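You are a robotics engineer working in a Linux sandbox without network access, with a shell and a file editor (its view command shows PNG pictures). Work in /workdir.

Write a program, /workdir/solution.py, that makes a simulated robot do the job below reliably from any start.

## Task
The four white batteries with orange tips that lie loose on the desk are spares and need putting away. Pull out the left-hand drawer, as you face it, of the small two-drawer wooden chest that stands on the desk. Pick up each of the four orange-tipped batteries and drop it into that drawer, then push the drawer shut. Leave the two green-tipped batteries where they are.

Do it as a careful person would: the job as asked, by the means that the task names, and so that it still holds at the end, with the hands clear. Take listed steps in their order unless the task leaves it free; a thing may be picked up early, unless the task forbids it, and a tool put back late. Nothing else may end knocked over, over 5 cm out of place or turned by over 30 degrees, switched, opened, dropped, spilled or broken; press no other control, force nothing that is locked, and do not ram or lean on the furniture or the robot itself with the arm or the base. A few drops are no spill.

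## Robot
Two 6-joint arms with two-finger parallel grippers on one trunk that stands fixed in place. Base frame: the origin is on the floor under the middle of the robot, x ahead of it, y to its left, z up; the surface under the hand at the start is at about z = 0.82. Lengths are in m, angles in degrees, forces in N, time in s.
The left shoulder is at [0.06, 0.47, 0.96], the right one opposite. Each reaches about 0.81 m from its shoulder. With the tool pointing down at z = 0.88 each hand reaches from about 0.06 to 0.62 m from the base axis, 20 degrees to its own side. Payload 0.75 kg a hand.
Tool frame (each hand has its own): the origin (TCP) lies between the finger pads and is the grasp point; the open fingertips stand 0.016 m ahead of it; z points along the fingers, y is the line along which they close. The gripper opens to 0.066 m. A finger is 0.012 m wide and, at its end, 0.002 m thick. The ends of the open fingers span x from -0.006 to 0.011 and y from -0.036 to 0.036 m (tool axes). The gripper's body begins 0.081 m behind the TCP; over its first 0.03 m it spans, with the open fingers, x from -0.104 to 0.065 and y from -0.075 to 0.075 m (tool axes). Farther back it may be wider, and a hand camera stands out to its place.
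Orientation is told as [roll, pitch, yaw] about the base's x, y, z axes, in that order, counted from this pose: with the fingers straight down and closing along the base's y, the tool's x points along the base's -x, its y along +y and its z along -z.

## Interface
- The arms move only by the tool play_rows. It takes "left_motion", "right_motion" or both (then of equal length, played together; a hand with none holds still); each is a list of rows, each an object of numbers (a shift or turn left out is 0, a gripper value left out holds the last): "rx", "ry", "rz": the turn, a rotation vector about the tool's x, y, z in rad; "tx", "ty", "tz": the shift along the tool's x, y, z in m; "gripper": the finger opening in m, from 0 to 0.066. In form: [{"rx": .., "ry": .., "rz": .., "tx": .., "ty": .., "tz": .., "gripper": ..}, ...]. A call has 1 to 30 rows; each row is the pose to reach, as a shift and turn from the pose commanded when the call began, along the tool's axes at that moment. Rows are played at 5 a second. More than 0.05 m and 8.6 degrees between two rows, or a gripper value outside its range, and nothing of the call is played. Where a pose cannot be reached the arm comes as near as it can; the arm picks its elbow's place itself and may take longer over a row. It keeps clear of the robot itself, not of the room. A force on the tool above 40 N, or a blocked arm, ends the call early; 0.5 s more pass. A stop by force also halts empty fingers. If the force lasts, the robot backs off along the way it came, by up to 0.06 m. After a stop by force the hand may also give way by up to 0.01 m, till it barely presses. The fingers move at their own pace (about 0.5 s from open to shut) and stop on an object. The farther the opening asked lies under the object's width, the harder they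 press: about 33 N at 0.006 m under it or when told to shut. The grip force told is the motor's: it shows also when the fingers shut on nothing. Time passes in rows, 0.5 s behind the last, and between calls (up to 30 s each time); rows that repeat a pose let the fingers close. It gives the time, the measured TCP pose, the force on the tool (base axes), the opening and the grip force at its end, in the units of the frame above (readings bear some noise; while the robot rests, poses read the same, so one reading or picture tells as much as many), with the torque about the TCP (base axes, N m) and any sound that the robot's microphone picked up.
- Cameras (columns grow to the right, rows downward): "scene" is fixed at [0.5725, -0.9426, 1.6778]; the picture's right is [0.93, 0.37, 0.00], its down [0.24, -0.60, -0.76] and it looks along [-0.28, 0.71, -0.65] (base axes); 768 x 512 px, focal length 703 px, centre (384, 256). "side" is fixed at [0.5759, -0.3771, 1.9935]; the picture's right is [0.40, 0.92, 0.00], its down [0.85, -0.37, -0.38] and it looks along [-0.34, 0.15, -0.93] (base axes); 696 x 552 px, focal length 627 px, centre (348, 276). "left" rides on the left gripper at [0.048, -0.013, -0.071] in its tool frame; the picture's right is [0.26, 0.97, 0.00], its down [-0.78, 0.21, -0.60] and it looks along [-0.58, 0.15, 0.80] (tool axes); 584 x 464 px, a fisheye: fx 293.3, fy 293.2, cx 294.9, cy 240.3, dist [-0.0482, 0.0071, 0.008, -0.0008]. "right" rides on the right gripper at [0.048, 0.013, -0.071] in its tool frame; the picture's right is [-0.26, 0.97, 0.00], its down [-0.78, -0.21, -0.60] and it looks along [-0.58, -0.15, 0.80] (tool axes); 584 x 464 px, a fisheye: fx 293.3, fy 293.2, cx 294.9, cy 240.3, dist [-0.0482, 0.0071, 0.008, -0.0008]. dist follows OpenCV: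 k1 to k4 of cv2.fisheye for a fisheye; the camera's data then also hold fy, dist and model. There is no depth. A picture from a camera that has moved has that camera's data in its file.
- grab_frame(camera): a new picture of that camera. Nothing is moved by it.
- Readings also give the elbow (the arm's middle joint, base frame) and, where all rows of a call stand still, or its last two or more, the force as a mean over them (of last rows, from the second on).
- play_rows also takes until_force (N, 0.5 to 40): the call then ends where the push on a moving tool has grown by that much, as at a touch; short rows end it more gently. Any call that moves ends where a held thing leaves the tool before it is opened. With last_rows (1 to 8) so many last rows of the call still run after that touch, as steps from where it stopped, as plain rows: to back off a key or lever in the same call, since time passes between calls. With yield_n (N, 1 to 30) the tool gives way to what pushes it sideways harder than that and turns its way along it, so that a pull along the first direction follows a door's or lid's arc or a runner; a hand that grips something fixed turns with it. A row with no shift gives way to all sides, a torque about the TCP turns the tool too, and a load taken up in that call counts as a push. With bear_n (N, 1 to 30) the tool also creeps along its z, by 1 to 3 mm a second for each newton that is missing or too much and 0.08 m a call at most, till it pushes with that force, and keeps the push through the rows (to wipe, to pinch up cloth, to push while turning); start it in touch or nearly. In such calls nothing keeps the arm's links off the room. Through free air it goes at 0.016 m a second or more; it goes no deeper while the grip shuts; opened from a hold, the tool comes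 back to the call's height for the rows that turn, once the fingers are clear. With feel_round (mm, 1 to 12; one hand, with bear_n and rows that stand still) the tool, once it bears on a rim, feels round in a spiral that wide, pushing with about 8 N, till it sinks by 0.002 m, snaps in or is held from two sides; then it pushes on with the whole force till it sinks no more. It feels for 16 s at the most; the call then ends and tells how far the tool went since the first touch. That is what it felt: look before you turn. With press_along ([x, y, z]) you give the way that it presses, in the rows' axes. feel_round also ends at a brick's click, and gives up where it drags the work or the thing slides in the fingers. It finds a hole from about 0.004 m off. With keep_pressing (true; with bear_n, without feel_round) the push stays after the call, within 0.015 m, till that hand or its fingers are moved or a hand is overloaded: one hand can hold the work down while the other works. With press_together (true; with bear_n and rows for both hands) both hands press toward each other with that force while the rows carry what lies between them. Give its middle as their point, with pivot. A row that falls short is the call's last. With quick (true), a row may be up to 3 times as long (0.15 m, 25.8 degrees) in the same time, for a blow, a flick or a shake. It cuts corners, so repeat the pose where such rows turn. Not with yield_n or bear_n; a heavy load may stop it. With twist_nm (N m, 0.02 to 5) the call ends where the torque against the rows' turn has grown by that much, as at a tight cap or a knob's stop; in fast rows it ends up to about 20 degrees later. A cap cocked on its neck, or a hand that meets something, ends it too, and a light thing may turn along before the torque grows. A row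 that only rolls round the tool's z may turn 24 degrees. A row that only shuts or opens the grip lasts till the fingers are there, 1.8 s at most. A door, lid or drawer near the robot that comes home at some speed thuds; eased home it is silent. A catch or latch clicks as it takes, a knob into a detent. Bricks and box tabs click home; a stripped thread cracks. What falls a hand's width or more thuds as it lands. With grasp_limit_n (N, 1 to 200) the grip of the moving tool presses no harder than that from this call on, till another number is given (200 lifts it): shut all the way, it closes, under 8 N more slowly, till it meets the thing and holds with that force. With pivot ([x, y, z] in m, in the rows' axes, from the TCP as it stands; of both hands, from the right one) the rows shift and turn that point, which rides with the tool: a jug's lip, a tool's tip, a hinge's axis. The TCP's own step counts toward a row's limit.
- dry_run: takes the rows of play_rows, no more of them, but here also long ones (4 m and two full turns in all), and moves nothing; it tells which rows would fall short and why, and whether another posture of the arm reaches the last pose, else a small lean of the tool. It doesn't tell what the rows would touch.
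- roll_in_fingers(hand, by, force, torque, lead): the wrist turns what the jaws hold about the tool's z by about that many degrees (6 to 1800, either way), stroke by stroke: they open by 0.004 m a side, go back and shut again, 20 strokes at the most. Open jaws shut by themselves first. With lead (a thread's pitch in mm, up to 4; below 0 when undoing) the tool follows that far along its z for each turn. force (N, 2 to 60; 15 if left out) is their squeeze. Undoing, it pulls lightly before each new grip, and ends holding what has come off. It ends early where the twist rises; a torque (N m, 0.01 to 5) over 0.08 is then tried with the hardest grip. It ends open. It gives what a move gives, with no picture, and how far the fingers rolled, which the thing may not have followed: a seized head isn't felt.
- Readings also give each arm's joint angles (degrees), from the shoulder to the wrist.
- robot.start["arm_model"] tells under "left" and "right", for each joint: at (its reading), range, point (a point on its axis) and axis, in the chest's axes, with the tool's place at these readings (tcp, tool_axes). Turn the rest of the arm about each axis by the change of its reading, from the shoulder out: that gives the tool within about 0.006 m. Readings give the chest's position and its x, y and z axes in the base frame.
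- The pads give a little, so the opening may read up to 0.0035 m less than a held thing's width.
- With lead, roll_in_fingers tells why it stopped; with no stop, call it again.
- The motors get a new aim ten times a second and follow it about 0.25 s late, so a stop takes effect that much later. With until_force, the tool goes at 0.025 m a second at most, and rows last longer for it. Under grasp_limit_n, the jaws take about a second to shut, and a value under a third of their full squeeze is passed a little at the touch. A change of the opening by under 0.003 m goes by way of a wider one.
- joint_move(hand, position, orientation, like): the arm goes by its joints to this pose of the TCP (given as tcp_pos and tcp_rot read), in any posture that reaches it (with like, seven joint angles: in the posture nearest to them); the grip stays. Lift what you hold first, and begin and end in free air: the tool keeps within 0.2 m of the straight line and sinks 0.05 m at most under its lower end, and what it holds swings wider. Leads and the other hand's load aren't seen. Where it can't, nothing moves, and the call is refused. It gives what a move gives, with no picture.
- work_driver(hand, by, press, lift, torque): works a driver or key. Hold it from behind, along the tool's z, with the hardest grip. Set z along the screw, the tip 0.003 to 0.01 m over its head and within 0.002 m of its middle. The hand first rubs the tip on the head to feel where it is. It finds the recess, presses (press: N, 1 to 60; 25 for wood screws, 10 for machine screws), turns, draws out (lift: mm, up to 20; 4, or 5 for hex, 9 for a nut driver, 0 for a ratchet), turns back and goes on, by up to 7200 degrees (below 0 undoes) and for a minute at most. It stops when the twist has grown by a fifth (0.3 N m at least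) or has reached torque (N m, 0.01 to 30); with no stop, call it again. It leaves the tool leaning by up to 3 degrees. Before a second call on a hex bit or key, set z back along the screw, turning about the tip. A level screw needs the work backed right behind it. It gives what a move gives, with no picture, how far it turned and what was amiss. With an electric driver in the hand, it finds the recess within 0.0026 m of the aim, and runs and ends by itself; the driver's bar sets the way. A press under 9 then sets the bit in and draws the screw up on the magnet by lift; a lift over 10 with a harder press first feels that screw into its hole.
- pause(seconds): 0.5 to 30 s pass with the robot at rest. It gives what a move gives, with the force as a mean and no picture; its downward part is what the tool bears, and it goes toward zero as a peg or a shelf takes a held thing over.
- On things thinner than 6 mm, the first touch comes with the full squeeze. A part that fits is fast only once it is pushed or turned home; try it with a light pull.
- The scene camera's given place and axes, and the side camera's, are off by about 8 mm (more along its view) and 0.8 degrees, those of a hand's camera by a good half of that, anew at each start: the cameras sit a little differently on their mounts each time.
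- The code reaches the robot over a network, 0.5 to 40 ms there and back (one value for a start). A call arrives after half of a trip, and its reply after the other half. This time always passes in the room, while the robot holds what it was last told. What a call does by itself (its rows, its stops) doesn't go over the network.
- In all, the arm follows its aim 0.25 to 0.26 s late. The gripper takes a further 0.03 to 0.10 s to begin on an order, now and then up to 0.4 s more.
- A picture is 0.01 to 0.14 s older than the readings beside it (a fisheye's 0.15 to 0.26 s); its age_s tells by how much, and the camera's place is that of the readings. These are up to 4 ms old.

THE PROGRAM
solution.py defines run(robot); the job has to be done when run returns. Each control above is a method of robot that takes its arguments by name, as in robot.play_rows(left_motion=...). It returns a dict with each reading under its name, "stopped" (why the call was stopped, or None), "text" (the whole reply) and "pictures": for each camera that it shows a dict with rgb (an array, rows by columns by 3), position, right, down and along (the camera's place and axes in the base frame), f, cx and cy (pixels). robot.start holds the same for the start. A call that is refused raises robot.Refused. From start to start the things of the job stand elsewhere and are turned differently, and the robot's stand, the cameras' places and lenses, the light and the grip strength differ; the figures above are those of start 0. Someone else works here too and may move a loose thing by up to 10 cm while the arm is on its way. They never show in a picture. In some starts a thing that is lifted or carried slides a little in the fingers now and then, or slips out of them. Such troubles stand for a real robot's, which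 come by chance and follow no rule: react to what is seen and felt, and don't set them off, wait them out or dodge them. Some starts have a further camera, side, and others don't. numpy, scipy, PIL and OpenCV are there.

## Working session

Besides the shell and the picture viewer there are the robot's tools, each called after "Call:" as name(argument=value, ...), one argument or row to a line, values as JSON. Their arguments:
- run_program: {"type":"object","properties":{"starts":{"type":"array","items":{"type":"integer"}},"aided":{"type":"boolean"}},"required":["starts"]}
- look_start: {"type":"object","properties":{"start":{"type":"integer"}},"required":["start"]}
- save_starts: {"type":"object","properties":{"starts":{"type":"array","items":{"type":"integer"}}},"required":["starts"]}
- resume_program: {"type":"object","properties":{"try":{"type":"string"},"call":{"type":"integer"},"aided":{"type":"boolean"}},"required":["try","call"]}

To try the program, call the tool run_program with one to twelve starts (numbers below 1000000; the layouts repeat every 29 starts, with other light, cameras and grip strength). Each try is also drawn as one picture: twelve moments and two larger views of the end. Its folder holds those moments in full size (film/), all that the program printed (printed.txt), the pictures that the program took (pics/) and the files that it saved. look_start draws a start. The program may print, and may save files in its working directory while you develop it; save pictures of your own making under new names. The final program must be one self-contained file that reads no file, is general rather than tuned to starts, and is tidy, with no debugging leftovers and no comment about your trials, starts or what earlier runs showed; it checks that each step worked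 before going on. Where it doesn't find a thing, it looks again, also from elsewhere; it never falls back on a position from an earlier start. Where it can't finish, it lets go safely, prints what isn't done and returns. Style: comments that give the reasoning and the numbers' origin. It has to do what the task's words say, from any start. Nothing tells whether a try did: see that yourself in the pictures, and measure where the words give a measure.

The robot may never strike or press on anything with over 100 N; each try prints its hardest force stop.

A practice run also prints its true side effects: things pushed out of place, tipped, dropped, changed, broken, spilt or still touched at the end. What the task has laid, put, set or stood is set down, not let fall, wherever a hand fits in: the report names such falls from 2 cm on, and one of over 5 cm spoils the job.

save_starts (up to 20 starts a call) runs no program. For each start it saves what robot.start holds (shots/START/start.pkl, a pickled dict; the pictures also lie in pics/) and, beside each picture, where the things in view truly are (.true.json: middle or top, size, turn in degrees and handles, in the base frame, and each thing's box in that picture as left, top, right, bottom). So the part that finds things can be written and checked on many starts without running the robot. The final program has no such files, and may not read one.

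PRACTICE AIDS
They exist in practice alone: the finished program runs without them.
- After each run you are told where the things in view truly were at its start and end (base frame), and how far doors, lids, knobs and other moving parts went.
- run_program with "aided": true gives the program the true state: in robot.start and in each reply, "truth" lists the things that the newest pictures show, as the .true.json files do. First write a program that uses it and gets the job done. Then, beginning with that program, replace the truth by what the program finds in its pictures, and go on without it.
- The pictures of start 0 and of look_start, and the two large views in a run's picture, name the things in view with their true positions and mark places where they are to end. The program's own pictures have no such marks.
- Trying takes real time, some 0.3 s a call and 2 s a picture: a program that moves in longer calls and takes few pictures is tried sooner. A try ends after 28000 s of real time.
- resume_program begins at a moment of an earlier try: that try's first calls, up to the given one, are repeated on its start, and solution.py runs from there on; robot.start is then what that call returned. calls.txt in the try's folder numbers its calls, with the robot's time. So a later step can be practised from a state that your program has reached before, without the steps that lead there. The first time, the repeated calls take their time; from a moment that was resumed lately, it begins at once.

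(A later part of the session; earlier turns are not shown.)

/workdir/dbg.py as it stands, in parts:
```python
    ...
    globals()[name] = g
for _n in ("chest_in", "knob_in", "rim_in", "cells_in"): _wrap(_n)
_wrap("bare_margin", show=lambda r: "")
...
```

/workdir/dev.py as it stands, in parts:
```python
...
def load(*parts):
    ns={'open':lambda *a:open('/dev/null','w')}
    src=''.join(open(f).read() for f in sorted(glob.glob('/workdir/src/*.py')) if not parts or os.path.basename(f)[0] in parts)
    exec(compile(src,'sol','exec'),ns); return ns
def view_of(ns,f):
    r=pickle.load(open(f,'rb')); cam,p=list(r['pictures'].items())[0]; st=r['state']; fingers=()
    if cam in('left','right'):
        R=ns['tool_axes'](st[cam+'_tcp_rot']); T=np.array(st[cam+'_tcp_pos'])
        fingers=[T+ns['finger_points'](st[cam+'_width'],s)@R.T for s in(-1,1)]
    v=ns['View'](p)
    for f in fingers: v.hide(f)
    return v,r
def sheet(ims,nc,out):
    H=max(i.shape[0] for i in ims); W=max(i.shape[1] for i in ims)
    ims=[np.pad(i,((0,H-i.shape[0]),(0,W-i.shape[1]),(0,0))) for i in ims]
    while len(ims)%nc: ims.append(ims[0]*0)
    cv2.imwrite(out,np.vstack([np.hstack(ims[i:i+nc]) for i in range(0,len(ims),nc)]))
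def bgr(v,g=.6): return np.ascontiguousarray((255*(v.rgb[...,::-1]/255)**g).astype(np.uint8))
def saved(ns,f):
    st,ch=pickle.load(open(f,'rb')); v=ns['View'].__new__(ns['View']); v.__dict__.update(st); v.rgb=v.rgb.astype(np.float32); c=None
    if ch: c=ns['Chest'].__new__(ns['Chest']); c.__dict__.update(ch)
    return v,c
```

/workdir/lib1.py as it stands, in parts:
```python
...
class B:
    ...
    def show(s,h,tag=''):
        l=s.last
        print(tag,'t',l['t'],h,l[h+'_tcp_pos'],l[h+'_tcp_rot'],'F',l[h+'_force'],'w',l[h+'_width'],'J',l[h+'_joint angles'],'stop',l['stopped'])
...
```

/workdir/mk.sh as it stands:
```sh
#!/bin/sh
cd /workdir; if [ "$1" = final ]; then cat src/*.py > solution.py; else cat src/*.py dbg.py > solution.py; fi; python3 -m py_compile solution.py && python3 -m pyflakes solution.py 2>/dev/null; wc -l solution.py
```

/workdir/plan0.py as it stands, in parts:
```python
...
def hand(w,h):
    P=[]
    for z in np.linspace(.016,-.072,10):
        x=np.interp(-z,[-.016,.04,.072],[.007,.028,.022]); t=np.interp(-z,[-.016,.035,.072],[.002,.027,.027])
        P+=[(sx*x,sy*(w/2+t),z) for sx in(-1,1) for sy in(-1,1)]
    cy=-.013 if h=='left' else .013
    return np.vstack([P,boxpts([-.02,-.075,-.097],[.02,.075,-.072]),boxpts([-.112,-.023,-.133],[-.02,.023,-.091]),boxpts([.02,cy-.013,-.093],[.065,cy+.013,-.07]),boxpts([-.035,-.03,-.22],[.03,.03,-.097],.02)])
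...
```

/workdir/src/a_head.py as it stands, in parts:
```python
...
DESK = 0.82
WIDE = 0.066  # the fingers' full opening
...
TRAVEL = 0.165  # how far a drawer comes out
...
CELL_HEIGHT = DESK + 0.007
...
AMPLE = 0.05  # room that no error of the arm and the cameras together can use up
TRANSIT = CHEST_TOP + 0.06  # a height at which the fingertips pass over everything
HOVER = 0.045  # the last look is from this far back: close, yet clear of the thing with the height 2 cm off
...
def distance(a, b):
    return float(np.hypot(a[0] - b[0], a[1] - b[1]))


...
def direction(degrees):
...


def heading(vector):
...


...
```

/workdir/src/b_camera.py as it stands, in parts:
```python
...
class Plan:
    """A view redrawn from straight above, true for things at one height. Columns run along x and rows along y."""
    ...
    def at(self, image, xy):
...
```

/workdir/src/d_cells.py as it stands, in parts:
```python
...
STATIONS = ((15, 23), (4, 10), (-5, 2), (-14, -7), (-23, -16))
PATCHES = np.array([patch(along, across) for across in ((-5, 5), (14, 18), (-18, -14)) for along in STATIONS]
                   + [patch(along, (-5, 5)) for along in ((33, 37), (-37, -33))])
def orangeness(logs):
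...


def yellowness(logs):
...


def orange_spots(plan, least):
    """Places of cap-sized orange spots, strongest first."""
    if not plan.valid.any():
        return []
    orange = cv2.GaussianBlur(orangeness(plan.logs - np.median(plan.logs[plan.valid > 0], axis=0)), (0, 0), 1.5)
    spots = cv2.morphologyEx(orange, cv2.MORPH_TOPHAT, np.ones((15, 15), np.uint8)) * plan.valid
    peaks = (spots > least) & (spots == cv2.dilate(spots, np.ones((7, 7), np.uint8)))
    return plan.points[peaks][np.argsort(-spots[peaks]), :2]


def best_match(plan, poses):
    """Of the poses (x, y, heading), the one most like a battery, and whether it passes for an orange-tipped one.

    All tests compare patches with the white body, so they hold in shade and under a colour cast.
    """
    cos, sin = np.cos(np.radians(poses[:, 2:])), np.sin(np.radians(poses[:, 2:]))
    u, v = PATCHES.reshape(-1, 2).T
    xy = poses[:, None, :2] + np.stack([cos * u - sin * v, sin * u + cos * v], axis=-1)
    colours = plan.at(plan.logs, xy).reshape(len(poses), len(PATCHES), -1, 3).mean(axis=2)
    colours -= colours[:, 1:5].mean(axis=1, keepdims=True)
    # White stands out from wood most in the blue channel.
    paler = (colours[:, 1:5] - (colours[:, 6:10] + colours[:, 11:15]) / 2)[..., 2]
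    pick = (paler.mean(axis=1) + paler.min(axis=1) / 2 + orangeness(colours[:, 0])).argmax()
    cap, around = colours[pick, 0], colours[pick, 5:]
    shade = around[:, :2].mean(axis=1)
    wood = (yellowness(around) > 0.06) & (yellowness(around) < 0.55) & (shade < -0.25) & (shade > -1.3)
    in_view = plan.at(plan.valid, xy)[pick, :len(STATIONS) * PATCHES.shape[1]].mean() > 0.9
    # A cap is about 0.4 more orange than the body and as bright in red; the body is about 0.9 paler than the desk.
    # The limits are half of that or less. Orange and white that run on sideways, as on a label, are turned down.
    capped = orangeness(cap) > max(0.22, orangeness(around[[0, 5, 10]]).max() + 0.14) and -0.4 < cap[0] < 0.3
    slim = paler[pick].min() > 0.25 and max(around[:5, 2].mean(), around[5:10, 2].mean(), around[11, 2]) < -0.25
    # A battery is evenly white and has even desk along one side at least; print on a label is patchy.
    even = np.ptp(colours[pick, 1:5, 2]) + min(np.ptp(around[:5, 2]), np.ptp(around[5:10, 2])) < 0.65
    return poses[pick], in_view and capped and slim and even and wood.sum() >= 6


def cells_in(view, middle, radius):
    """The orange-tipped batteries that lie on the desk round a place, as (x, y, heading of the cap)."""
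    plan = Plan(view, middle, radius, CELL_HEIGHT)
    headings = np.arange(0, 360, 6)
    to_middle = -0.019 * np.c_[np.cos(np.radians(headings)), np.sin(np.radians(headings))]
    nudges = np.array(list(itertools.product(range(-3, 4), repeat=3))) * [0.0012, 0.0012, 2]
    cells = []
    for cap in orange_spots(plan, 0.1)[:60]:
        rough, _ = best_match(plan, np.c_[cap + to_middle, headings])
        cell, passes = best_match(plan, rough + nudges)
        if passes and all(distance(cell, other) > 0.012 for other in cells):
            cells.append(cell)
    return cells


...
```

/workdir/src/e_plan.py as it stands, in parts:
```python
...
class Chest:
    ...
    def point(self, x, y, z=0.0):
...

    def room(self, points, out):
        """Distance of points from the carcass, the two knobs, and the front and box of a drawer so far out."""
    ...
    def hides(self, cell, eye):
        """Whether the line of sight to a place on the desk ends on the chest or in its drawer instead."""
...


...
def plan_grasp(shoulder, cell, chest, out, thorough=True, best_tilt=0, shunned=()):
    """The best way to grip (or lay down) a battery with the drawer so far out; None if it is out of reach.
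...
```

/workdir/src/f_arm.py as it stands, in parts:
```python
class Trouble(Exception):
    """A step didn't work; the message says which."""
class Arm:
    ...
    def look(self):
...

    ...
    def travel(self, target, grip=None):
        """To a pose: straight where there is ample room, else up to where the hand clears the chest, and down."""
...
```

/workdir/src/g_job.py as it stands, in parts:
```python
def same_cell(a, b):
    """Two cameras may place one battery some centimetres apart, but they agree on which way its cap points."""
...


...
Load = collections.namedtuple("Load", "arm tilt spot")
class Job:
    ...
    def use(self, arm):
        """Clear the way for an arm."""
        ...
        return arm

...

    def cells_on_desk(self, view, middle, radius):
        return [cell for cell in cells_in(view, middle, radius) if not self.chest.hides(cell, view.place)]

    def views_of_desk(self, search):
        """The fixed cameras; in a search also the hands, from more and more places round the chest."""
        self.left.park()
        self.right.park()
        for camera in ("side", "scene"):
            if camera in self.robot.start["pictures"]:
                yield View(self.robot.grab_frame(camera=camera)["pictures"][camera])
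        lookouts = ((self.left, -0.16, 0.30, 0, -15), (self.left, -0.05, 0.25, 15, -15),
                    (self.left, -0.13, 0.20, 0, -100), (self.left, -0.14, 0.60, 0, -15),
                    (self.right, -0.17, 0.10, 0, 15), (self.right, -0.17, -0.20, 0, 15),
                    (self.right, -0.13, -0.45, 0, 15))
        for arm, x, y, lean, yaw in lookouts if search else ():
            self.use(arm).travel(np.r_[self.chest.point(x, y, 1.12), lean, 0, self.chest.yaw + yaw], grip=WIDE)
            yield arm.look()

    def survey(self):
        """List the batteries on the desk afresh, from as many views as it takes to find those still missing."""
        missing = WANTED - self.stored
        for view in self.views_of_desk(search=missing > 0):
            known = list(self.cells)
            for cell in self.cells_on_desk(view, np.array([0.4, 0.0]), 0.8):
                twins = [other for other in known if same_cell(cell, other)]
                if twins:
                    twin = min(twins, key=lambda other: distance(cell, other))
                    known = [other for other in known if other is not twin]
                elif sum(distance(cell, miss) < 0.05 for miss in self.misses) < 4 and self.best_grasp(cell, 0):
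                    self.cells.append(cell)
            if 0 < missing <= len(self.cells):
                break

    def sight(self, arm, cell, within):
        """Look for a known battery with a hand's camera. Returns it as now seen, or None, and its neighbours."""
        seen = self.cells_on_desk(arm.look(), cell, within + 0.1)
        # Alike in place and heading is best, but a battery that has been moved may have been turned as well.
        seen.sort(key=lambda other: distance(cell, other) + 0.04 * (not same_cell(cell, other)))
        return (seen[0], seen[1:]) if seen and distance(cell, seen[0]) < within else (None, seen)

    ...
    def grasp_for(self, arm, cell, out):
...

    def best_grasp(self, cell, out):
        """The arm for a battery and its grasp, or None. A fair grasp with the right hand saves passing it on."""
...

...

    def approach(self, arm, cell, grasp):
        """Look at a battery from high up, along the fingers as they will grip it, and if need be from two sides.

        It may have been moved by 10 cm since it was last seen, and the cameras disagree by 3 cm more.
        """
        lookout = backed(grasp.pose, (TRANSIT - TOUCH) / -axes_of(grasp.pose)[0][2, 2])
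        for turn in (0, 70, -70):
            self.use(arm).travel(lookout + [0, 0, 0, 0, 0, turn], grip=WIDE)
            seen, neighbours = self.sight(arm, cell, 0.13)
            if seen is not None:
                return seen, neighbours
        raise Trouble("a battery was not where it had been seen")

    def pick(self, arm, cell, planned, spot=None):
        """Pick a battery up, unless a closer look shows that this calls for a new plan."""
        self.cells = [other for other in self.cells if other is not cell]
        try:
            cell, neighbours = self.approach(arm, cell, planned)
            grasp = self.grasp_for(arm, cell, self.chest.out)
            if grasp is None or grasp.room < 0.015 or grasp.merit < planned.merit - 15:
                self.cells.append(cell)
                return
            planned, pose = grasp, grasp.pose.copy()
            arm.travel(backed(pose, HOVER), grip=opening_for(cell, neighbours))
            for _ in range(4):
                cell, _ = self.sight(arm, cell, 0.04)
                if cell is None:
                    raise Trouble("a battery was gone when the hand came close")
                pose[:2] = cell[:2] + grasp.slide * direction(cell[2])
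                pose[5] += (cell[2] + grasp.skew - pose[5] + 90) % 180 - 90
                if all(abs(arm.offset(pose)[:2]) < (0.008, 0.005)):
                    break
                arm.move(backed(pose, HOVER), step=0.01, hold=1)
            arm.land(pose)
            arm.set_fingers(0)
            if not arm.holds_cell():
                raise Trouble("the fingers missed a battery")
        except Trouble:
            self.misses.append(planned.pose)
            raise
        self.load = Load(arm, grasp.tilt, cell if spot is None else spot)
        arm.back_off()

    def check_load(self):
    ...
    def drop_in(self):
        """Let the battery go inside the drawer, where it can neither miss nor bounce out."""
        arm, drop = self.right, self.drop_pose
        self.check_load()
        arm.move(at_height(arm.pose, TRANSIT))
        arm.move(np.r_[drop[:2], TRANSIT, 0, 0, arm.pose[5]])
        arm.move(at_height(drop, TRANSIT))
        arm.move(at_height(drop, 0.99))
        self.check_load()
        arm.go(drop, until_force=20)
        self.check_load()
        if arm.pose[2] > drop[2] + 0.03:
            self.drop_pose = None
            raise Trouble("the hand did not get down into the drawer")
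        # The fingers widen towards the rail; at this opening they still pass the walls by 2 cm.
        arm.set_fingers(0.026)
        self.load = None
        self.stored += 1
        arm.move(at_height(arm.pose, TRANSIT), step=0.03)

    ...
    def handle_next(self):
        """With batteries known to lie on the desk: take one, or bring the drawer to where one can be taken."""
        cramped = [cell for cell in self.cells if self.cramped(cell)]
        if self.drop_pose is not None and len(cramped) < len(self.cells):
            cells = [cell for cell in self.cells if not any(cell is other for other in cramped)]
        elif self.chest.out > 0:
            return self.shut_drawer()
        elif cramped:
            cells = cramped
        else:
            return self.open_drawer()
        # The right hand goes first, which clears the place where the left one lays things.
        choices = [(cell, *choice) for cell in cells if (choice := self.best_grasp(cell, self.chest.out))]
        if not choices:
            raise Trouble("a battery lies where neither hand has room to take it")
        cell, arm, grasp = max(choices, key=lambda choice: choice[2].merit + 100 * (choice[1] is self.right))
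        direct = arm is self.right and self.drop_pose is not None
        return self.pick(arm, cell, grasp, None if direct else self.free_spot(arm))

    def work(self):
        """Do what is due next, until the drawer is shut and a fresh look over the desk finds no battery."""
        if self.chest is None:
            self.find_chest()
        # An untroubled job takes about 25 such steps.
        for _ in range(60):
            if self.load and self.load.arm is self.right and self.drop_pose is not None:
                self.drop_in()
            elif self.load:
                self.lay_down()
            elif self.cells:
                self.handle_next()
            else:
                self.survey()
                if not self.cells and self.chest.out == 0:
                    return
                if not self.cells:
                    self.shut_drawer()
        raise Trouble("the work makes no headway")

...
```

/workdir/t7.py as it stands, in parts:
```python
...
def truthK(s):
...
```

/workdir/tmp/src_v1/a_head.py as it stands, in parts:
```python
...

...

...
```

```bash
cd /workdir && cat > show.py <<'EOF'
# show.py out.png ncols files...  : views with the hidden mask outlined and detections
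from dev import *
import sys
ns=load()
ims=[]
for f in sys.argv[3:]:
    v,ch=saved(ns,f); im=bgr(v)
    cs,_=cv2.findContours((v.valid==0).astype(np.uint8),cv2.RETR_LIST,cv2.CHAIN_APPROX_SIMPLE); cv2.drawContours(im,cs,-1,(255,0,255),1)
    cv2.putText(im,f[-18:],(5,15),0,.5,(0,255,255),1); ims.append(im)
sheet(ims,int(sys.argv[2]),sys.argv[1])
EOF
python3 show.py tmp/a.png 2 runs/012_start19/v126.pkl runs/012_start16/v077.pkl runs/012_start16/v075.pkl runs/012_start7/v069.pkl
```

```text
(no output)
```

View /workdir/tmp/a.png

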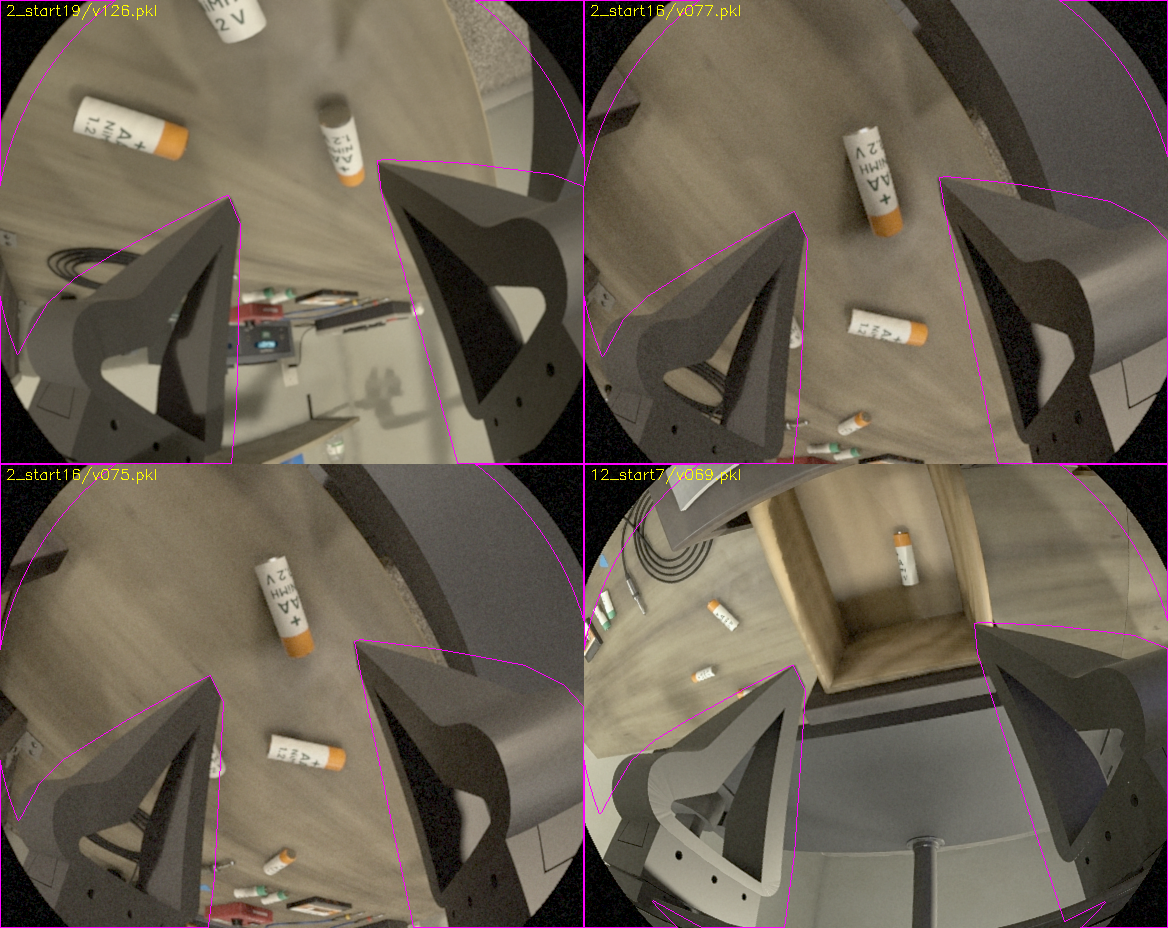

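```bash
cd /workdir && cat > t10.py <<'EOF'
from dev import *
import sys
src=''.join(open(f).read() for f in sorted(glob.glob('src/*.py')))
src=src.replace("    return poses[pick], in_view and capped","""    DBG[:]=[in_view,capped,slim,even,wood.sum(),orangeness(cap), orangeness(cap)-orangeness(around[[0,5,10]]).max(), cap[0], paler[pick].min(), around[:5,2].mean(), around[5:10,2].mean(), around[10,2], around[11,2], np.ptp(colours[pick,1:5,2]), np.ptp(around[:5,2]),np.ptp(around[5:10,2])]
    return poses[pick], in_view and capped""").replace("        if passes and all(","        print(np.round(cell,3),passes,np.array(DBG,float))\n        if passes and all(")
ns={'DBG':[]}; exec(src,ns); np.set_printoptions(precision=3,suppress=True,linewidth=190)
f,x,y=sys.argv[1],float(sys.argv[2]),float(sys.argv[3])
v,ch=saved(ns,f); print('view capped slim even wood orange alone capR palemin fl1 fl2 endcap endtail ptpbody ptp1 ptp2'); ns['cells_in'](v,np.array([x,y]),float(sys.argv[4]) if len(sys.argv)>4 else .05)
EOF
python3 t10.py runs/012_start19/v126.pkl .333 .127; python3 t10.py runs/012_start16/v077.pkl .244 .025;  python3 t10.py runs/012_start16/v075.pkl .244 .025
```

```text
view capped slim even wood orange alone capR palemin fl1 fl2 endcap endtail ptpbody ptp1 ptp2
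[  0.342   0.084 348.   ] False [ 1.     0.     0.     1.     0.     0.257  0.246 -0.504  1.874  0.046 -3.945 -1.929  0.209  0.134  0.164  0.023]
[  0.342   0.165 198.   ] False [ 1.     0.     0.     0.     0.     0.19   0.176  0.406  1.642  0.145 -3.416 -0.632 -1.938  0.53   0.131  2.934]
view capped slim even wood orange alone capR palemin fl1 fl2 endcap endtail ptpbody ptp1 ptp2
[ 0.243  0.024 72.   ] False [ 1.     1.     1.     0.    11.     0.451  0.353 -0.101  0.78  -0.536 -1.104 -0.332 -0.818  0.193  0.458  0.735]
view capped slim even wood orange alone capR palemin fl1 fl2 endcap endtail ptpbody ptp1 ptp2
[ 0.244  0.025 68.   ] True [ 1.     1.     1.     1.    12.     0.473  0.404 -0.1    0.789 -0.599 -0.988 -0.436 -0.893  0.057  0.352  0.421]
```

```bash
cd /workdir && python3 t10.py runs/012_start19/v126.pkl .333 .127 .14 | head; python3 - <<'EOF'
from dev import *
ns=load(); v,ch=saved(ns,'runs/012_start19/v126.pkl'); print(v.place)
p=ns['Plan'](v,np.array([.333,.127]),.14,.827)
im=np.exp(p.logs)[...,::-1]; im=(255*(im/im.max())**.6).astype(np.uint8); im[p.valid==0]//=2
cv2.imwrite('tmp/a.png',cv2.resize(im,None,fx=4,fy=4))
EOF
```

```text
view capped slim even wood orange alone capR palemin fl1 fl2 endcap endtail ptpbody ptp1 ptp2
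[  0.371   0.063 108.   ] True [ 1.     1.     1.     1.    12.     0.499  0.385 -0.062  1.147 -1.35  -1.115 -0.953 -1.027  0.089  0.191  0.13 ]
[  0.327   0.174 262.   ] False [ 1.     0.     0.     1.     0.     0.264  0.261  0.436  0.599  0.038 -1.278  0.517  0.026  0.032  0.221  0.342]
[0.27770229 0.04542363 0.90646654]
```

View /workdir/tmp/a.png

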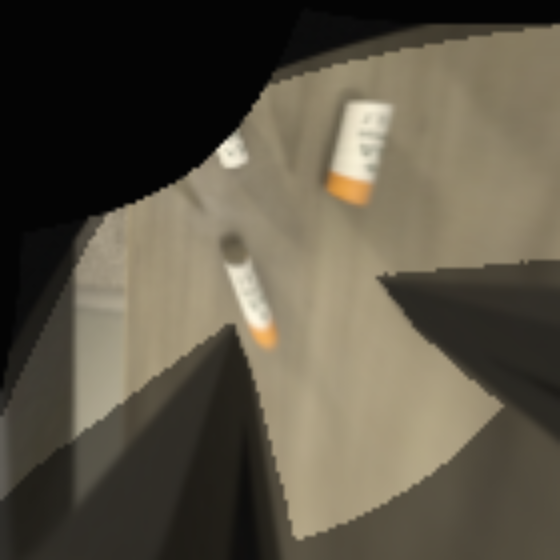

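```bash
cd /workdir && cat > t11.py <<'EOF'
from dev import *
import sys
ns=load(); ns['REACH']=float(sys.argv[1])
R=np.array([.06,-.47,.96]); L=np.array([.06,.47,.96])
for kx,ky in ((.452,-.073),(.502,-.073),(.502,-.123),(.452,-.273)):
    ch=ns['Chest'](np.array([kx,ky]),0); print(kx,ky,'rows x; cols y',np.arange(.12,.36,.02).round(2))
    for x in np.arange(-.25,-.11,.02):
        row='';row2=''
        for y in np.arange(.12,.36,.02):
            p=ch.point(x,y)[:2]; h=ns['heading'](p-R[:2]); best=[]
            for d in (0,-20,20):
                g=ns['plan_grasp'](R,np.r_[p,h+d],ch,.165,False); l=ns['plan_grasp'](L,np.r_[p,h+d],ch,.165,False)
                best.append(min(g.merit if g else -9,l.merit if l else -9))
            row+=f'{best[0]:4.0f}'; row2+=f'{max(best):4.0f}'
        print(f'{x:.2f}',row,' |',row2)
EOF
python3 t11.py .575
```

```text
0.452 -0.073 rows x; cols y [0.12 0.14 0.16 0.18 0.2  0.22 0.24 0.26 0.28 0.3  0.32 0.34]
-0.25   25  32  40  46  45  44  41  28  -9  -9  -9  -9  |   33  42  49  49  47  44  41  30   7  -9  -9  -9
-0.23    7  12  28  38  41  42  41  28  -9  -9  -9  -9  |   17  36  41  42  43  44  41  28  -9  -9  -9  -9
-0.21    0   1  11  29  36  37  40  28  -9  -9  -9  -9  |   15  22  27  29  36  39  40  28  -9  -9  -9  -9
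-0.19    0   4  10  13  15  20  25  -9  -9  -9  -9  -9  |    6  10  10  13  23  33  28   7  -9  -9  -9  -9
-0.17   -0   3  11  16  16  19  20  -9  -9  -9  -9  -9  |   -0   3  11  16  16  19  21  -9  -9  -9  -9  -9
-0.15   -0  -1  -3   3  12  17  19  -9  -9  -9  -9  -9  |   -0  -1  -2   3  12  17  19  -9  -9  -9  -9  -9
-0.13   -0  -1  -3  -6  -5  -0  -9  -9  -9  -9  -9  -9  |   -0  -1  -2  -0   2   1  -3  -9  -9  -9  -9  -9
-0.11   -1  -3  -3  -6  -9  -6  -9  -9  -9  -9  -9  -9  |   -1  -3  -3  -6  -3  -2  -9  -9  -9  -9  -9  -9
0.502 -0.073 rows x; cols y [0.12 0.14 0.16 0.18 0.2  0.22 0.24 0.26 0.28 0.3  0.32 0.34]
-0.25   26  32  37  43  45  44  41  28  -9  -9  -9  -9  |   38  37  46  47  45  44  41  28  -9  -9  -9  -9
-0.23    7  14  21  31  36  38  28  -9  -9  -9  -9  -9  |   20  20  36  40  44  41  30   7  -9  -9  -9  -9
-0.21   -0  -1  10  20  27  30  25  -9  -9  -9  -9  -9  |    2  16  22  26  32  40  25  -9  -9  -9  -9  -9
-0.19   -0  -1  -1   0   7  16  22  -9  -9  -9  -9  -9  |   -0   7  10  15  21  24  22  -9  -9  -9  -9  -9
-0.17   -1  -1  -2  -3   1   3  -9  -9  -9  -9  -9  -9  |   -1  -1  -2  -3   7  12  -9  -9  -9  -9  -9  -9
-0.15   -1  -3  -6  -9   4   5  -9  -9  -9  -9  -9  -9  |   -1  -3  -5  -8   4   5  -9  -9  -9  -9  -9  -9
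-0.13   -1  -3  -6  -9  -6  -9  -9  -9  -9  -9  -9  -9  |   -1  -3  -6  -9  -6  -9  -9  -9  -9  -9  -9  -9
-0.11   -3  -6  -9 -14 -13  -9  -9  -9  -9  -9  -9  -9  |   -3  -6  -9 -13 -13  -9  -9  -9  -9  -9  -9  -9
0.502 -0.123 rows x; cols y [0.12 0.14 0.16 0.18 0.2  0.22 0.24 0.26 0.28 0.3  0.32 0.34]
-0.25   26  33  42  47  50  49  47  44  41  28  -9  -9  |   39  42  50  50  50  49  47  44  41  30  -9  -9
-0.23    8  16  31  44  46  49  47  44  41  28  -9  -9  |   22  37  48  47  49  49  47  44  41  28  -9  -9
-0.21    0   6  17  38  45  45  44  41  28  -9  -9  -9  |   14  34  37  38  45  47  44  41  30   7  -9  -9
-0.19    0   9  16  23  43  45  44  41  28  -9  -9  -9  |   11  18  20  24  43  45  44  41  28  -9  -9  -9
-0.17    0   4  21  25  29  32  37  41  28  -9  -9  -9  |    0   4  21  25  29  36  39  41  28  -9  -9  -9
-0.15    0  -0   6  16  27  32  38  28  -9  -9  -9  -9  |    0  -0   6  16  27  32  38  28  -9  -9  -9  -9
-0.13   -0  -0  -1   3  12  19  31  21  -9  -9  -9  -9  |   -0  -0   6  12  13  21  31  21  -9  -9  -9  -9
-0.11   -0  -1  -3   1   5  12  18  -9  -9  -9  -9  -9  |   -0  -1   5   7  11  19  23  -9  -9  -9  -9  -9
0.452 -0.273 rows x; cols y [0.12 0.14 0.16 0.18 0.2  0.22 0.24 0.26 0.28 0.3  0.32 0.34]
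-0.25   22  36  47  49  50  50  50  50  50  50  50  50  |   37  47  49  50  50  50  50  50  50  50  50  50
-0.23   10  29  45  49  50  50  50  50  50  50  50  50  |   22  40  47  49  50  50  50  50  50  50  50  50
-0.21    2  20  40  49  50  50  50  50  50  50  50  50  |   14  32  43  49  50  50  50  50  50  50  50  50
-0.19   -5  17  38  47  49  50  50  50  50  50  50  50  |    8  23  41  47  49  50  50  50  50  50  50  50
-0.17  -17  16  34  45  47  50  50  50  50  50  50  50  |   -1  20  40  47  49  50  50  50  50  50  50  50
-0.15  -13   9  32  45  46  49  50  50  50  50  50  49  |   -4  22  41  45  49  49  50  50  50  50  50  49
-0.13   -9   2  25  39  45  47  49  50  50  50  50  49  |   -7  20  34  45  47  49  50  50  50  50  50  49
-0.11   -9  -9  25  36  42  46  48  50  50  50  49  47  |   -9   7  36  42  45  47  49  50  50  50  49  47
```

```bash
cd /workdir && cat > t11.py <<'EOF'
from dev import *
import sys,time,json
ns=load()
R=np.array([.06,-.47,.96]); L=np.array([.06,.47,.96]); t=time.time();n=0
for kx,ky in ((.452,-.073),(.502,-.073),(.502,-.123),(.452,-.273)):
    ch=ns['Chest'](np.array([kx,ky]),0); print(kx,ky,'rows x; cols y',np.arange(.14,.29,.02).round(2))
    for x in np.arange(-.25,-.16,.02):
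        rows=[]
        for d in (-20,-10,10,20):
          row=''
          for y in np.arange(.14,.29,.02):
            p=ch.point(x,y)[:2]; h=ns['heading'](p-R[:2]); n+=2
            g=ns['plan_grasp'](R,np.r_[p,h+d],ch,.165,False); l=ns['plan_grasp'](L,np.r_[p,h+d],ch,.165,False)
            row+=f'{min(g.merit if g else -9,l.merit if l else -9):3.0f}'
          rows.append(row)
        print(f'{x:.2f}',' |'.join(rows))
print((time.time()-t)/n)
import collections
K={}
for s in range(29):
    for f in glob.glob(f'shots/{s}/pics/*.true.json'):
        t=json.load(open(f)); t=t if isinstance(t,list) else t['things']
        for x in t:
            if x['name']=='battery drawer': K[s]=tuple(np.round(x['handles'][0][:2],2).tolist())
D=collections.defaultdict(list)
for s,k in K.items(): D[k].append(s)
print(dict(D))
EOF
python3 t11.py
```

```text
0.452 -0.073 rows x; cols y [0.14 0.16 0.18 0.2  0.22 0.24 0.26 0.28]
-0.25  35 43 48 47 44 41 30  7 | 34 40 46 47 44 41 30  7 | 33 43 46 47 44 41 30  7 | 42 49 49 47 44 41 30  7
-0.23  18 29 38 43 44 41 28-12 | 17 24 36 45 42 41 28 -9 | 24 34 40 43 44 41 28 -9 | 36 41 42 42 41 39 28-12
-0.21   3 13 24 35 39 32 20 -9 | -0  9 21 30 32 38 28 -9 | 10 31 37 40 42 39 28 -9 | 22 27 26 30 30 30 20 -9
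-0.19  -0  0 12 23 33 28  7 -9 | -0  3 12 20 27 27 20 -9 |  9 16 22 29 33 31 20 -9 | 10  9 12 16 16 20  7 -9
-0.17  -1  2  1 12 16 21-12 -9 |  2  6  8 11 18 20 -9 -9 | -0  1  3  9 12 11 -9 -9 | -1 -1 -3  2  6 12-12 -9
0.502 -0.073 rows x; cols y [0.14 0.16 0.18 0.2  0.22 0.24 0.26 0.28]
-0.25  37 44 47 45 42 39 20 -9 | 34 41 45 44 44 41 28 -9 | 28 41 46 45 44 41 28 -9 | 35 46 46 45 42 39 20 -9
-0.23  20 29 40 44 41 30  7 -9 | 17 27 35 42 41 28  7 -9 | 12 22 29 32 36 30  7 -9 | 19 36 40 38 36 30  7 -9
-0.21   4 15 25 32 40 20-12 -9 |  0  9 17 30 37 28 -9 -9 |  6 13 18 21 25 28 -9 -9 | 16 22 26 27 25 20-12 -9
-0.19  -1  2 10 21 24  3 -9 -9 | -1 -3  6 15 19 12 -9 -9 | -1  2 14 19 23 20 -9 -9 |  7 10 15 14 15  7 -9 -9
-0.17  -1 -3 -4  7 12-19 -9 -9 | -1 -3 -6 -0  7 -9 -9 -9 | -1  1  3  7  9 -9 -9 -9 | -1 -3 -5 -2 -0-12 -9 -9
0.502 -0.123 rows x; cols y [0.14 0.16 0.18 0.2  0.22 0.24 0.26 0.28]
-0.25  39 45 50 50 49 47 44 41 | 35 43 48 50 49 47 44 41 | 35 46 50 50 49 47 44 41 | 42 50 50 50 49 47 44 41
-0.23  22 32 44 49 47 45 42 39 | 19 29 41 46 49 47 44 41 | 25 38 47 49 49 47 44 41 | 37 48 47 47 47 45 42 39
-0.21   6 19 31 45 47 44 41 30 |  3 14 33 44 45 44 42 39 | 16 36 46 46 47 44 42 39 | 34 37 38 42 44 42 41 30
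-0.19   0  5 20 34 42 44 41 28 |  4  9 21 33 45 44 41 28 | 16 25 33 41 45 42 41 28 | 18 20 24 32 35 37 40 28
-0.17  -0  4 16 26 36 39 39 20 |  0 14 20 27 35 37 39 20 |  5 10 16 25 38 40 39 20 |  1  3 14 21 25 32 38 20
0.452 -0.273 rows x; cols y [0.14 0.16 0.18 0.2  0.22 0.24 0.26 0.28]
-0.25  31 44 49 50 50 50 50 50 | 34 45 49 50 50 50 50 50 | 42 49 50 50 50 50 50 50 | 47 49 50 50 50 50 50 50
-0.23  16 33 46 50 50 50 50 50 | 20 39 48 50 50 50 50 50 | 34 47 49 50 50 50 50 50 | 40 47 49 50 50 50 50 50
-0.21   8 29 44 49 50 50 50 50 | 15 35 47 49 50 50 50 50 | 26 45 49 50 50 50 50 50 | 32 43 49 50 50 50 50 50
-0.19   1 28 43 48 50 50 50 50 | 11 32 46 49 50 50 50 50 | 22 38 47 49 50 50 50 50 | 23 41 47 49 50 50 50 50
-0.17 -12 21 40 47 49 50 50 50 |  6 32 45 47 49 50 50 50 | 19 37 46 49 50 50 50 50 | 20 40 47 49 50 50 50 50
0.012515846826136112
{(0.45, -0.17): [0, 6, 8, 9, 10, 11, 12, 14, 16, 21, 22, 23, 28], (0.45, -0.12): [1, 4, 17, 18, 20, 26], (0.5, -0.12): [2, 13, 15, 19, 25], (0.45, -0.07): [3, 5, 7], (0.45, -0.27): [24, 27]}
```

```bash
cd /workdir && F=$(for s in 19 13 16; do grep DRAWER runs/012_start$s/log.txt | awk -v s=$s '{print "runs/012_start" s "/" $3}'; done); python3 - $F <<'EOF'
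from dev import *
import sys
ns=load(); ims=[]
for f in sys.argv[1:]:
    v,ch=saved(ns,f); p=ns['Plan'](v,ch.point(.085-ch.out,0),.11,.865)
    im=np.exp(p.logs)[...,::-1]; im=(255*(im/im.max())**.6).astype(np.uint8); im[p.valid==0]//=2
    im=cv2.resize(im,None,fx=2.6,fy=2.6)
    for c in ns['orange_spots'](p,.15): cv2.circle(im,tuple(((c-p.corner)/.002*2.6).astype(int)),7,(255,0,0),1)
    ims.append(im)
sheet(ims,4,'tmp/a.png')
EOF
```

```text
(no output)
```

View /workdir/tmp/a.png

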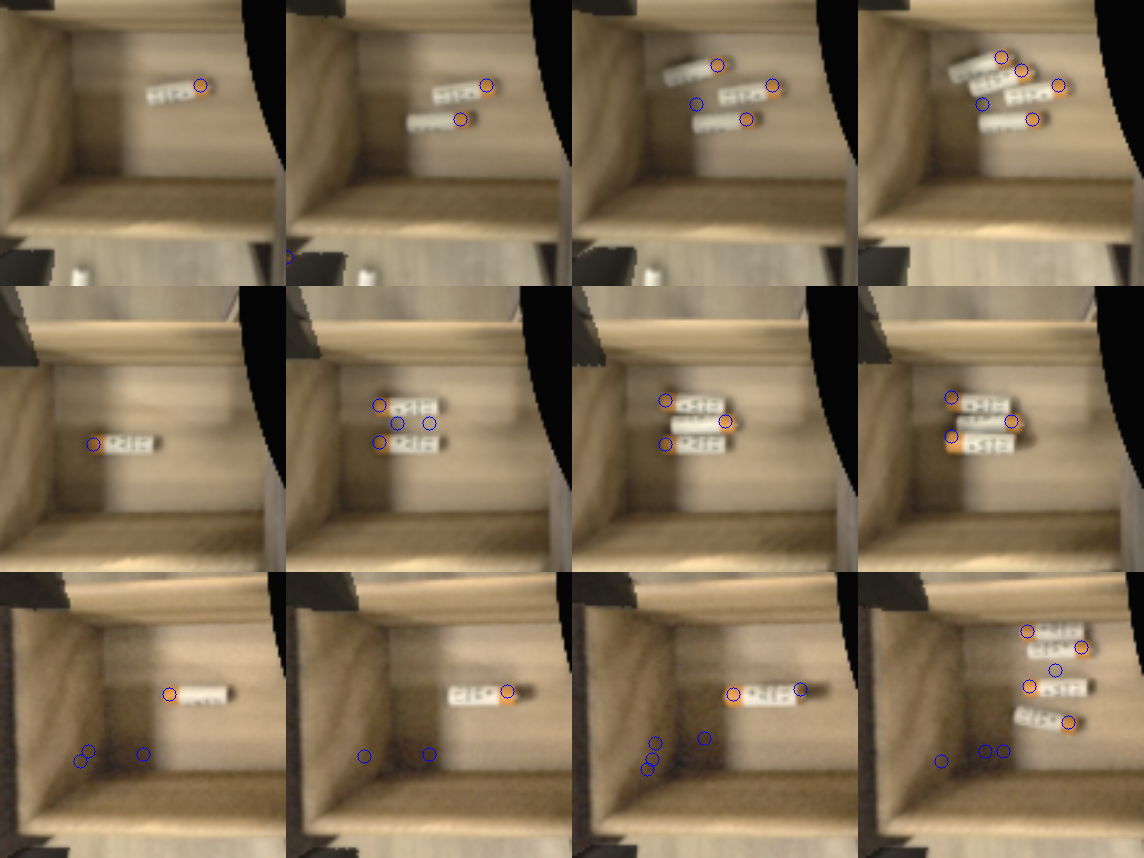

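```bash
cd /workdir && python3 - <<'EOF'
p='/workdir/src/d_cells.py'; s=open(p).read()
a=s.index('def best_match(')
s=s[:a]+'''def best_match(plan, poses):
    """Of the poses, the one most like a battery; whether it may be an orange-tipped one; and whether it surely is.

    All tests compare patches with the white body, so they hold in shade and under a colour cast. A cap is about 0.4
    more orange than the body and as bright in red; the body is about 0.9 paler than the desk. The limits are half
    of that or less.
    """
    cos, sin = np.cos(np.radians(poses[:, 2:])), np.sin(np.radians(poses[:, 2:]))
    u, v = PATCHES.reshape(-1, 2).T
    xy = poses[:, None, :2] + np.stack([cos * u - sin * v, sin * u + cos * v], axis=-1)
    colours = plan.at(plan.logs, xy).reshape(len(poses), len(PATCHES), -1, 3).mean(axis=2)
    colours -= colours[:, 1:5].mean(axis=1, keepdims=True)
    # White stands out from wood most in the blue channel. Each side counts up to 1.1 only, or bare desk beside
    # something black would do better than a battery.
    paler = sum(np.minimum(colours[:, 1:5, 2] - colours[:, first:first + 4, 2], 1.1) for first in (6, 11)) / 2
    pick = (paler.mean(axis=1) + paler.min(axis=1) / 2 + orangeness(colours[:, 0])).argmax()
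    paler, cap, body, around = paler[pick], colours[pick, 0], colours[pick, 1:5], colours[pick, 5:]
    in_view = plan.at(plan.valid, xy)[pick, :len(STATIONS) * PATCHES.shape[1]].mean() > 0.9
    capped = orangeness(cap) > max(0.22, orangeness(around[[0, 5, 10]]).max() + 0.14) and -0.4 < cap[0] < 0.3
    likely = in_view and capped and paler.mean() > 0.4
    # Orange and white are also printed on labels. There the white runs on, or is patchy, or has no wood round it.
    slim = paler.min() > 0.25 and max(around[:5, 2].mean(), around[5:10, 2].mean(), around[11, 2]) < -0.25
    even = np.ptp(body[:, 2]) + min(np.ptp(around[:5, 2]), np.ptp(around[5:10, 2])) < 0.65
    shade = around[:, :2].mean(axis=1)
    wood = (yellowness(around) > 0.06) & (yellowness(around) < 0.55) & (shade < -0.25) & (shade > -1.3)
    return poses[pick], likely, likely and slim and even and wood.sum() >= 6


def cells_in(view, middle, radius, strict=True):
    """The orange-tipped batteries that lie on the desk round a place."""
    plan = Plan(view, middle, radius, CELL_HEIGHT)
    headings = np.arange(0, 360, 6)
    to_middle = -0.019 * direction(headings).T
    nudges = np.array(list(itertools.product(range(-3, 4), repeat=3))) * [0.0012, 0.0012, 2]
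    cells = []
    for cap in orange_spots(plan)[:60]:
        rough = best_match(plan, np.c_[cap + to_middle, headings])[0]
        cell, likely, sure = best_match(plan, rough + nudges)
        if (sure if strict else likely) and all(distance(cell, other) > 0.012 for other in cells):
            cells.append(cell)
    return cells


def bare_margin(view, middle, leaving):
    """A plan of the desk round a place, and for each of its points the distance to whatever isn't bare wood.

    The batteries listed as leaving count as gone already.
    """
    plan = Plan(view, middle, 0.3, DESK)
    logs = cv2.GaussianBlur(plan.logs, (0, 0), 1)
    near = (plan.valid > 0) & (np.linalg.norm(plan.points[..., :2] - middle[:2], axis=2) < 0.15)
    logs -= np.median(logs[near], axis=0)
    # Shade makes the wood darker and a little yellower; grey, white, black and coloured things fall outside that.
    yellow, light = yellowness(logs), logs.mean(axis=2)
    bare = (yellow > -0.12) & (yellow < 0.35) & (light > -1.1) & (light < 0.5)
    for cell, along in itertools.product(leaving, (-0.02, -0.01, 0, 0.01, 0.02)):
        bare |= np.linalg.norm(plan.points[..., :2] - cell[:2] - along * direction(cell[2]), axis=2) < 0.022
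    return plan, Plan.STEP * cv2.distanceTransform(bare * plan.valid, cv2.DIST_L2, 5)
'''
s=s.replace('def orange_spots(plan, least):','def orange_spots(plan):').replace('(spots > least)','(spots > 0.1)')
open(p,'w').write(s)

p='/workdir/src/g_job.py'; s=open(p).read()
def sub(a,b,new):
    global s
    i=s.index(a); j=s.index(b,i); s=s[:i]+new+s[j:]
sub('    def cells_on_desk(','    def views_of_desk','''    def cells_on_desk(self, view, middle, radius, strict=True):
        return [cell for cell in cells_in(view, middle, radius, strict) if not self.chest.hides(cell, view.place)]

''')
s=s.replace("< 4 and self.best_grasp(cell, 0):","< 4 and self.grasps(cell, 0):")
sub('    def sight(','    def approach(','''    def sight(self, view, cell, within):
        """A known battery as a hand's view shows it, or None, and its neighbours.

        Within a few centimetres of where it lay, nothing else can be mistaken for it, so a likely match will do.
        """
        seen = self.cells_on_desk(view, cell, within + 0.1, strict=within > 0.05)
        # Alike in place and heading is best, but a battery that has been moved may have been turned as well.
        seen.sort(key=lambda other: distance(cell, other) + 0.04 * (not same_cell(cell, other)))
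        return (seen[0], seen[1:]) if seen and distance(cell, seen[0]) < within else (None, seen)

    # Handling the batteries

    def grasps(self, cell, out):
        """Each arm's best grasp of a battery with the drawer so far out, where it has one with 15 mm of room."""
        planned = {arm: plan_grasp(arm.shoulder, cell, self.chest, out, shunned=self.misses)
                   for arm in (self.left, self.right)}
        return {arm: grasp for arm, grasp in planned.items() if grasp and grasp.room > 0.015}

    def cramped(self, cell):
        """Whether a battery has to be moved, with the drawer shut, before it can be taken with the drawer open.

        Once the drawer stands open, a poorer grasp is put up with before it is shut again for this.
        """
        shut, opened = (max((grasp.merit for grasp in self.grasps(cell, out).values()), default=-np.inf)
                        for out in (0, self.chest.out or TRAVEL))
        return opened < min(FAIR + (5 if self.drop_pose is None else -7), shut - 5)

    def free_spot(self, arm, cell):
        """A bare place where this arm can lay the battery, best so that the right hand can take it; or None."""
        chest = self.chest
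        self.use(arm).travel(np.r_[chest.point(-0.21, 0.22, 1.06), 0, 0, chest.yaw], grip=WIDE)
        view = arm.look()
        seen, _ = self.sight(view, cell, 0.05)
        plan, margin = bare_margin(view, chest.point(-0.19, 0.22), [] if seen is None else [seen])
        places = np.array([[chest.point(x, y)[:2] for x in np.arange(-0.275, -0.11, 0.02)]
                           for y in np.arange(0.14, 0.41, 0.02)])
        # A battery in line with the right arm lets that hand tilt out for it; 10 degrees more swing the gripper's
        # rail away from the drawer.
        spots = np.dstack([places, heading(places - self.right.shoulder[:2]) + 10])

        def merits(hand, out):
            """Averaged over 2 cm each way, since the battery comes to lie that far from where it is aimed."""
            grasps = [plan_grasp(hand.shoulder, spot, chest, out, thorough=False) for spot in spots.reshape(-1, 3)]
            grid = np.reshape([grasp.merit if grasp else 0.0 for grasp in grasps], spots.shape[:2])
            return np.minimum(grid, cv2.blur(grid, (3, 3)))

        # Second best is a place from which the left hand can pass it on later.
        later = np.maximum(merits(self.right, TRAVEL), merits(self.left, TRAVEL) - FAIR)
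        merit, free = np.minimum(merits(arm, chest.out), later), plan.at(margin, places)
        # 4 cm from anything else, the desk's edge included, is half a battery and the error of laying it.
        score = np.where((merit > FAIR - 5) & (free > 0.04), merit + 400 * np.minimum(free, 0.07), 0)
        return spots.reshape(-1, 3)[score.argmax()] if score.any() else None

''')
s=s.replace("self.sight(arm, cell, 0.13)","self.sight(arm.look(), cell, 0.13)").replace("self.sight(arm, cell, 0.04)","self.sight(arm.look(), cell, 0.04)")
s=s.replace('''            grasp = self.grasp_for(arm, cell, self.chest.out)
            if grasp is None or grasp.room < 0.015 or grasp.merit < planned.merit - 15:''','''            grasp = self.grasps(cell, self.chest.out).get(arm)
            if grasp is None or grasp.merit < planned.merit - 20:''')
s=s.replace("def pick(self, arm, cell, planned, spot=None):","def pick(self, arm, cell, planned, spot):")
s=s.replace('''        self.load = Load(arm, grasp.tilt, cell if spot is None else spot)
''','''        self.load = Load(arm, grasp.tilt, cell if spot is None else spot)
        self.misses = [miss for miss in self.misses if distance(miss, cell) > 0.05]
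''')
s=s.replace('''        arm, drop = self.right, self.drop_pose
''','''        # Left and right by turns, a battery's width apart, so that they don't pile up to the fingers.
        aside = 0.008 * (-1)**self.stored * direction(self.chest.yaw + 90)
        arm, drop = self.right, self.drop_pose + np.r_[aside, 0, 0, 0, 0]
''').replace("pass the walls by 2 cm","pass the walls by 1 cm")
sub('        # The right hand goes first, which','    def work(','''
        def direct(arm):
            return arm is self.right and self.drop_pose is not None

        def rank(choice):
            """What can go straight into the drawer comes first, then what lies where others have to be laid."""
            cell, arm, grasp = choice
            return grasp.merit + 50 * (direct(arm) and grasp.merit > FAIR) - 50 * distance(cell, self.right.shoulder)

        choices = [(cell, *item) for cell in cells for item in self.grasps(cell, self.chest.out).items()]
        for cell, arm, grasp in sorted(choices, key=rank, reverse=True):
            spot = None if direct(arm) else self.free_spot(arm, cell)
            if direct(arm) or spot is not None:
                return self.pick(arm, cell, grasp, spot)
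        raise Trouble("there is no room to take a battery, or to lay it down")

''')
open(p,'w').write(s)
p='/workdir/src/a_head.py'; s=open(p).read()
s=s.replace('''TRANSIT =''','''FAIR = 25  # the merit of a grasp that will do: as good as an upright hand with 25 mm of room
TRANSIT =''')
open(p,'w').write(s)
EOF
./mk.sh
cat > t9.py <<'EOF'
from dev import *
import json,sys
ns=load()
exec(open('t7.py').read().split('for s in')[0].split('ns=load()')[1])
n=0;fp=[];ln=0;lfp=0
def add(tag,v,K):
    global n,ln,lfp
    for c in ns['cells_in'](v,np.array([.4,.1]),.55):
        if c[0]<K[0]+.015 and c[1]<K[1]+.52: n+=1
        else: fp.append((tag,c.round(2)))
for f in sorted(glob.glob('runs/010_start1/v*.pkl')): add(f[-7:],saved(ns,f)[0],truthK(1))
for s in range(29):
    st=pickle.load(open(f'shots/{s}/start.pkl','rb'))
    for cam,p in st['pictures'].items(): add(f'{s}{cam}',ns['View'](p),truthK(s))
    for f in sorted(glob.glob(f'runs/008_start{s}/*.pkl')): add(f[9:],view_of(ns,f)[0],truthK(s))
print(n,fp)
for f,m in (('runs/012_start19/v126.pkl',(.333,.127)),('runs/012_start16/v077.pkl',(.244,.025))): print(ns['cells_in'](saved(ns,f)[0],np.array(m),.14,False))
EOF
python3 t9.py
```

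```text
1160 solution.py
675 []
[array([3.69927996e-01, 6.16426363e-02, 1.10000000e+02]), array([ 0.319672  ,  0.14004264, 68.        ])]
[array([2.44128677e-01, 2.37299262e-02, 7.00000000e+01]), array([2.92119752e-01, 1.05486518e-01, 1.32000000e+02])]
```

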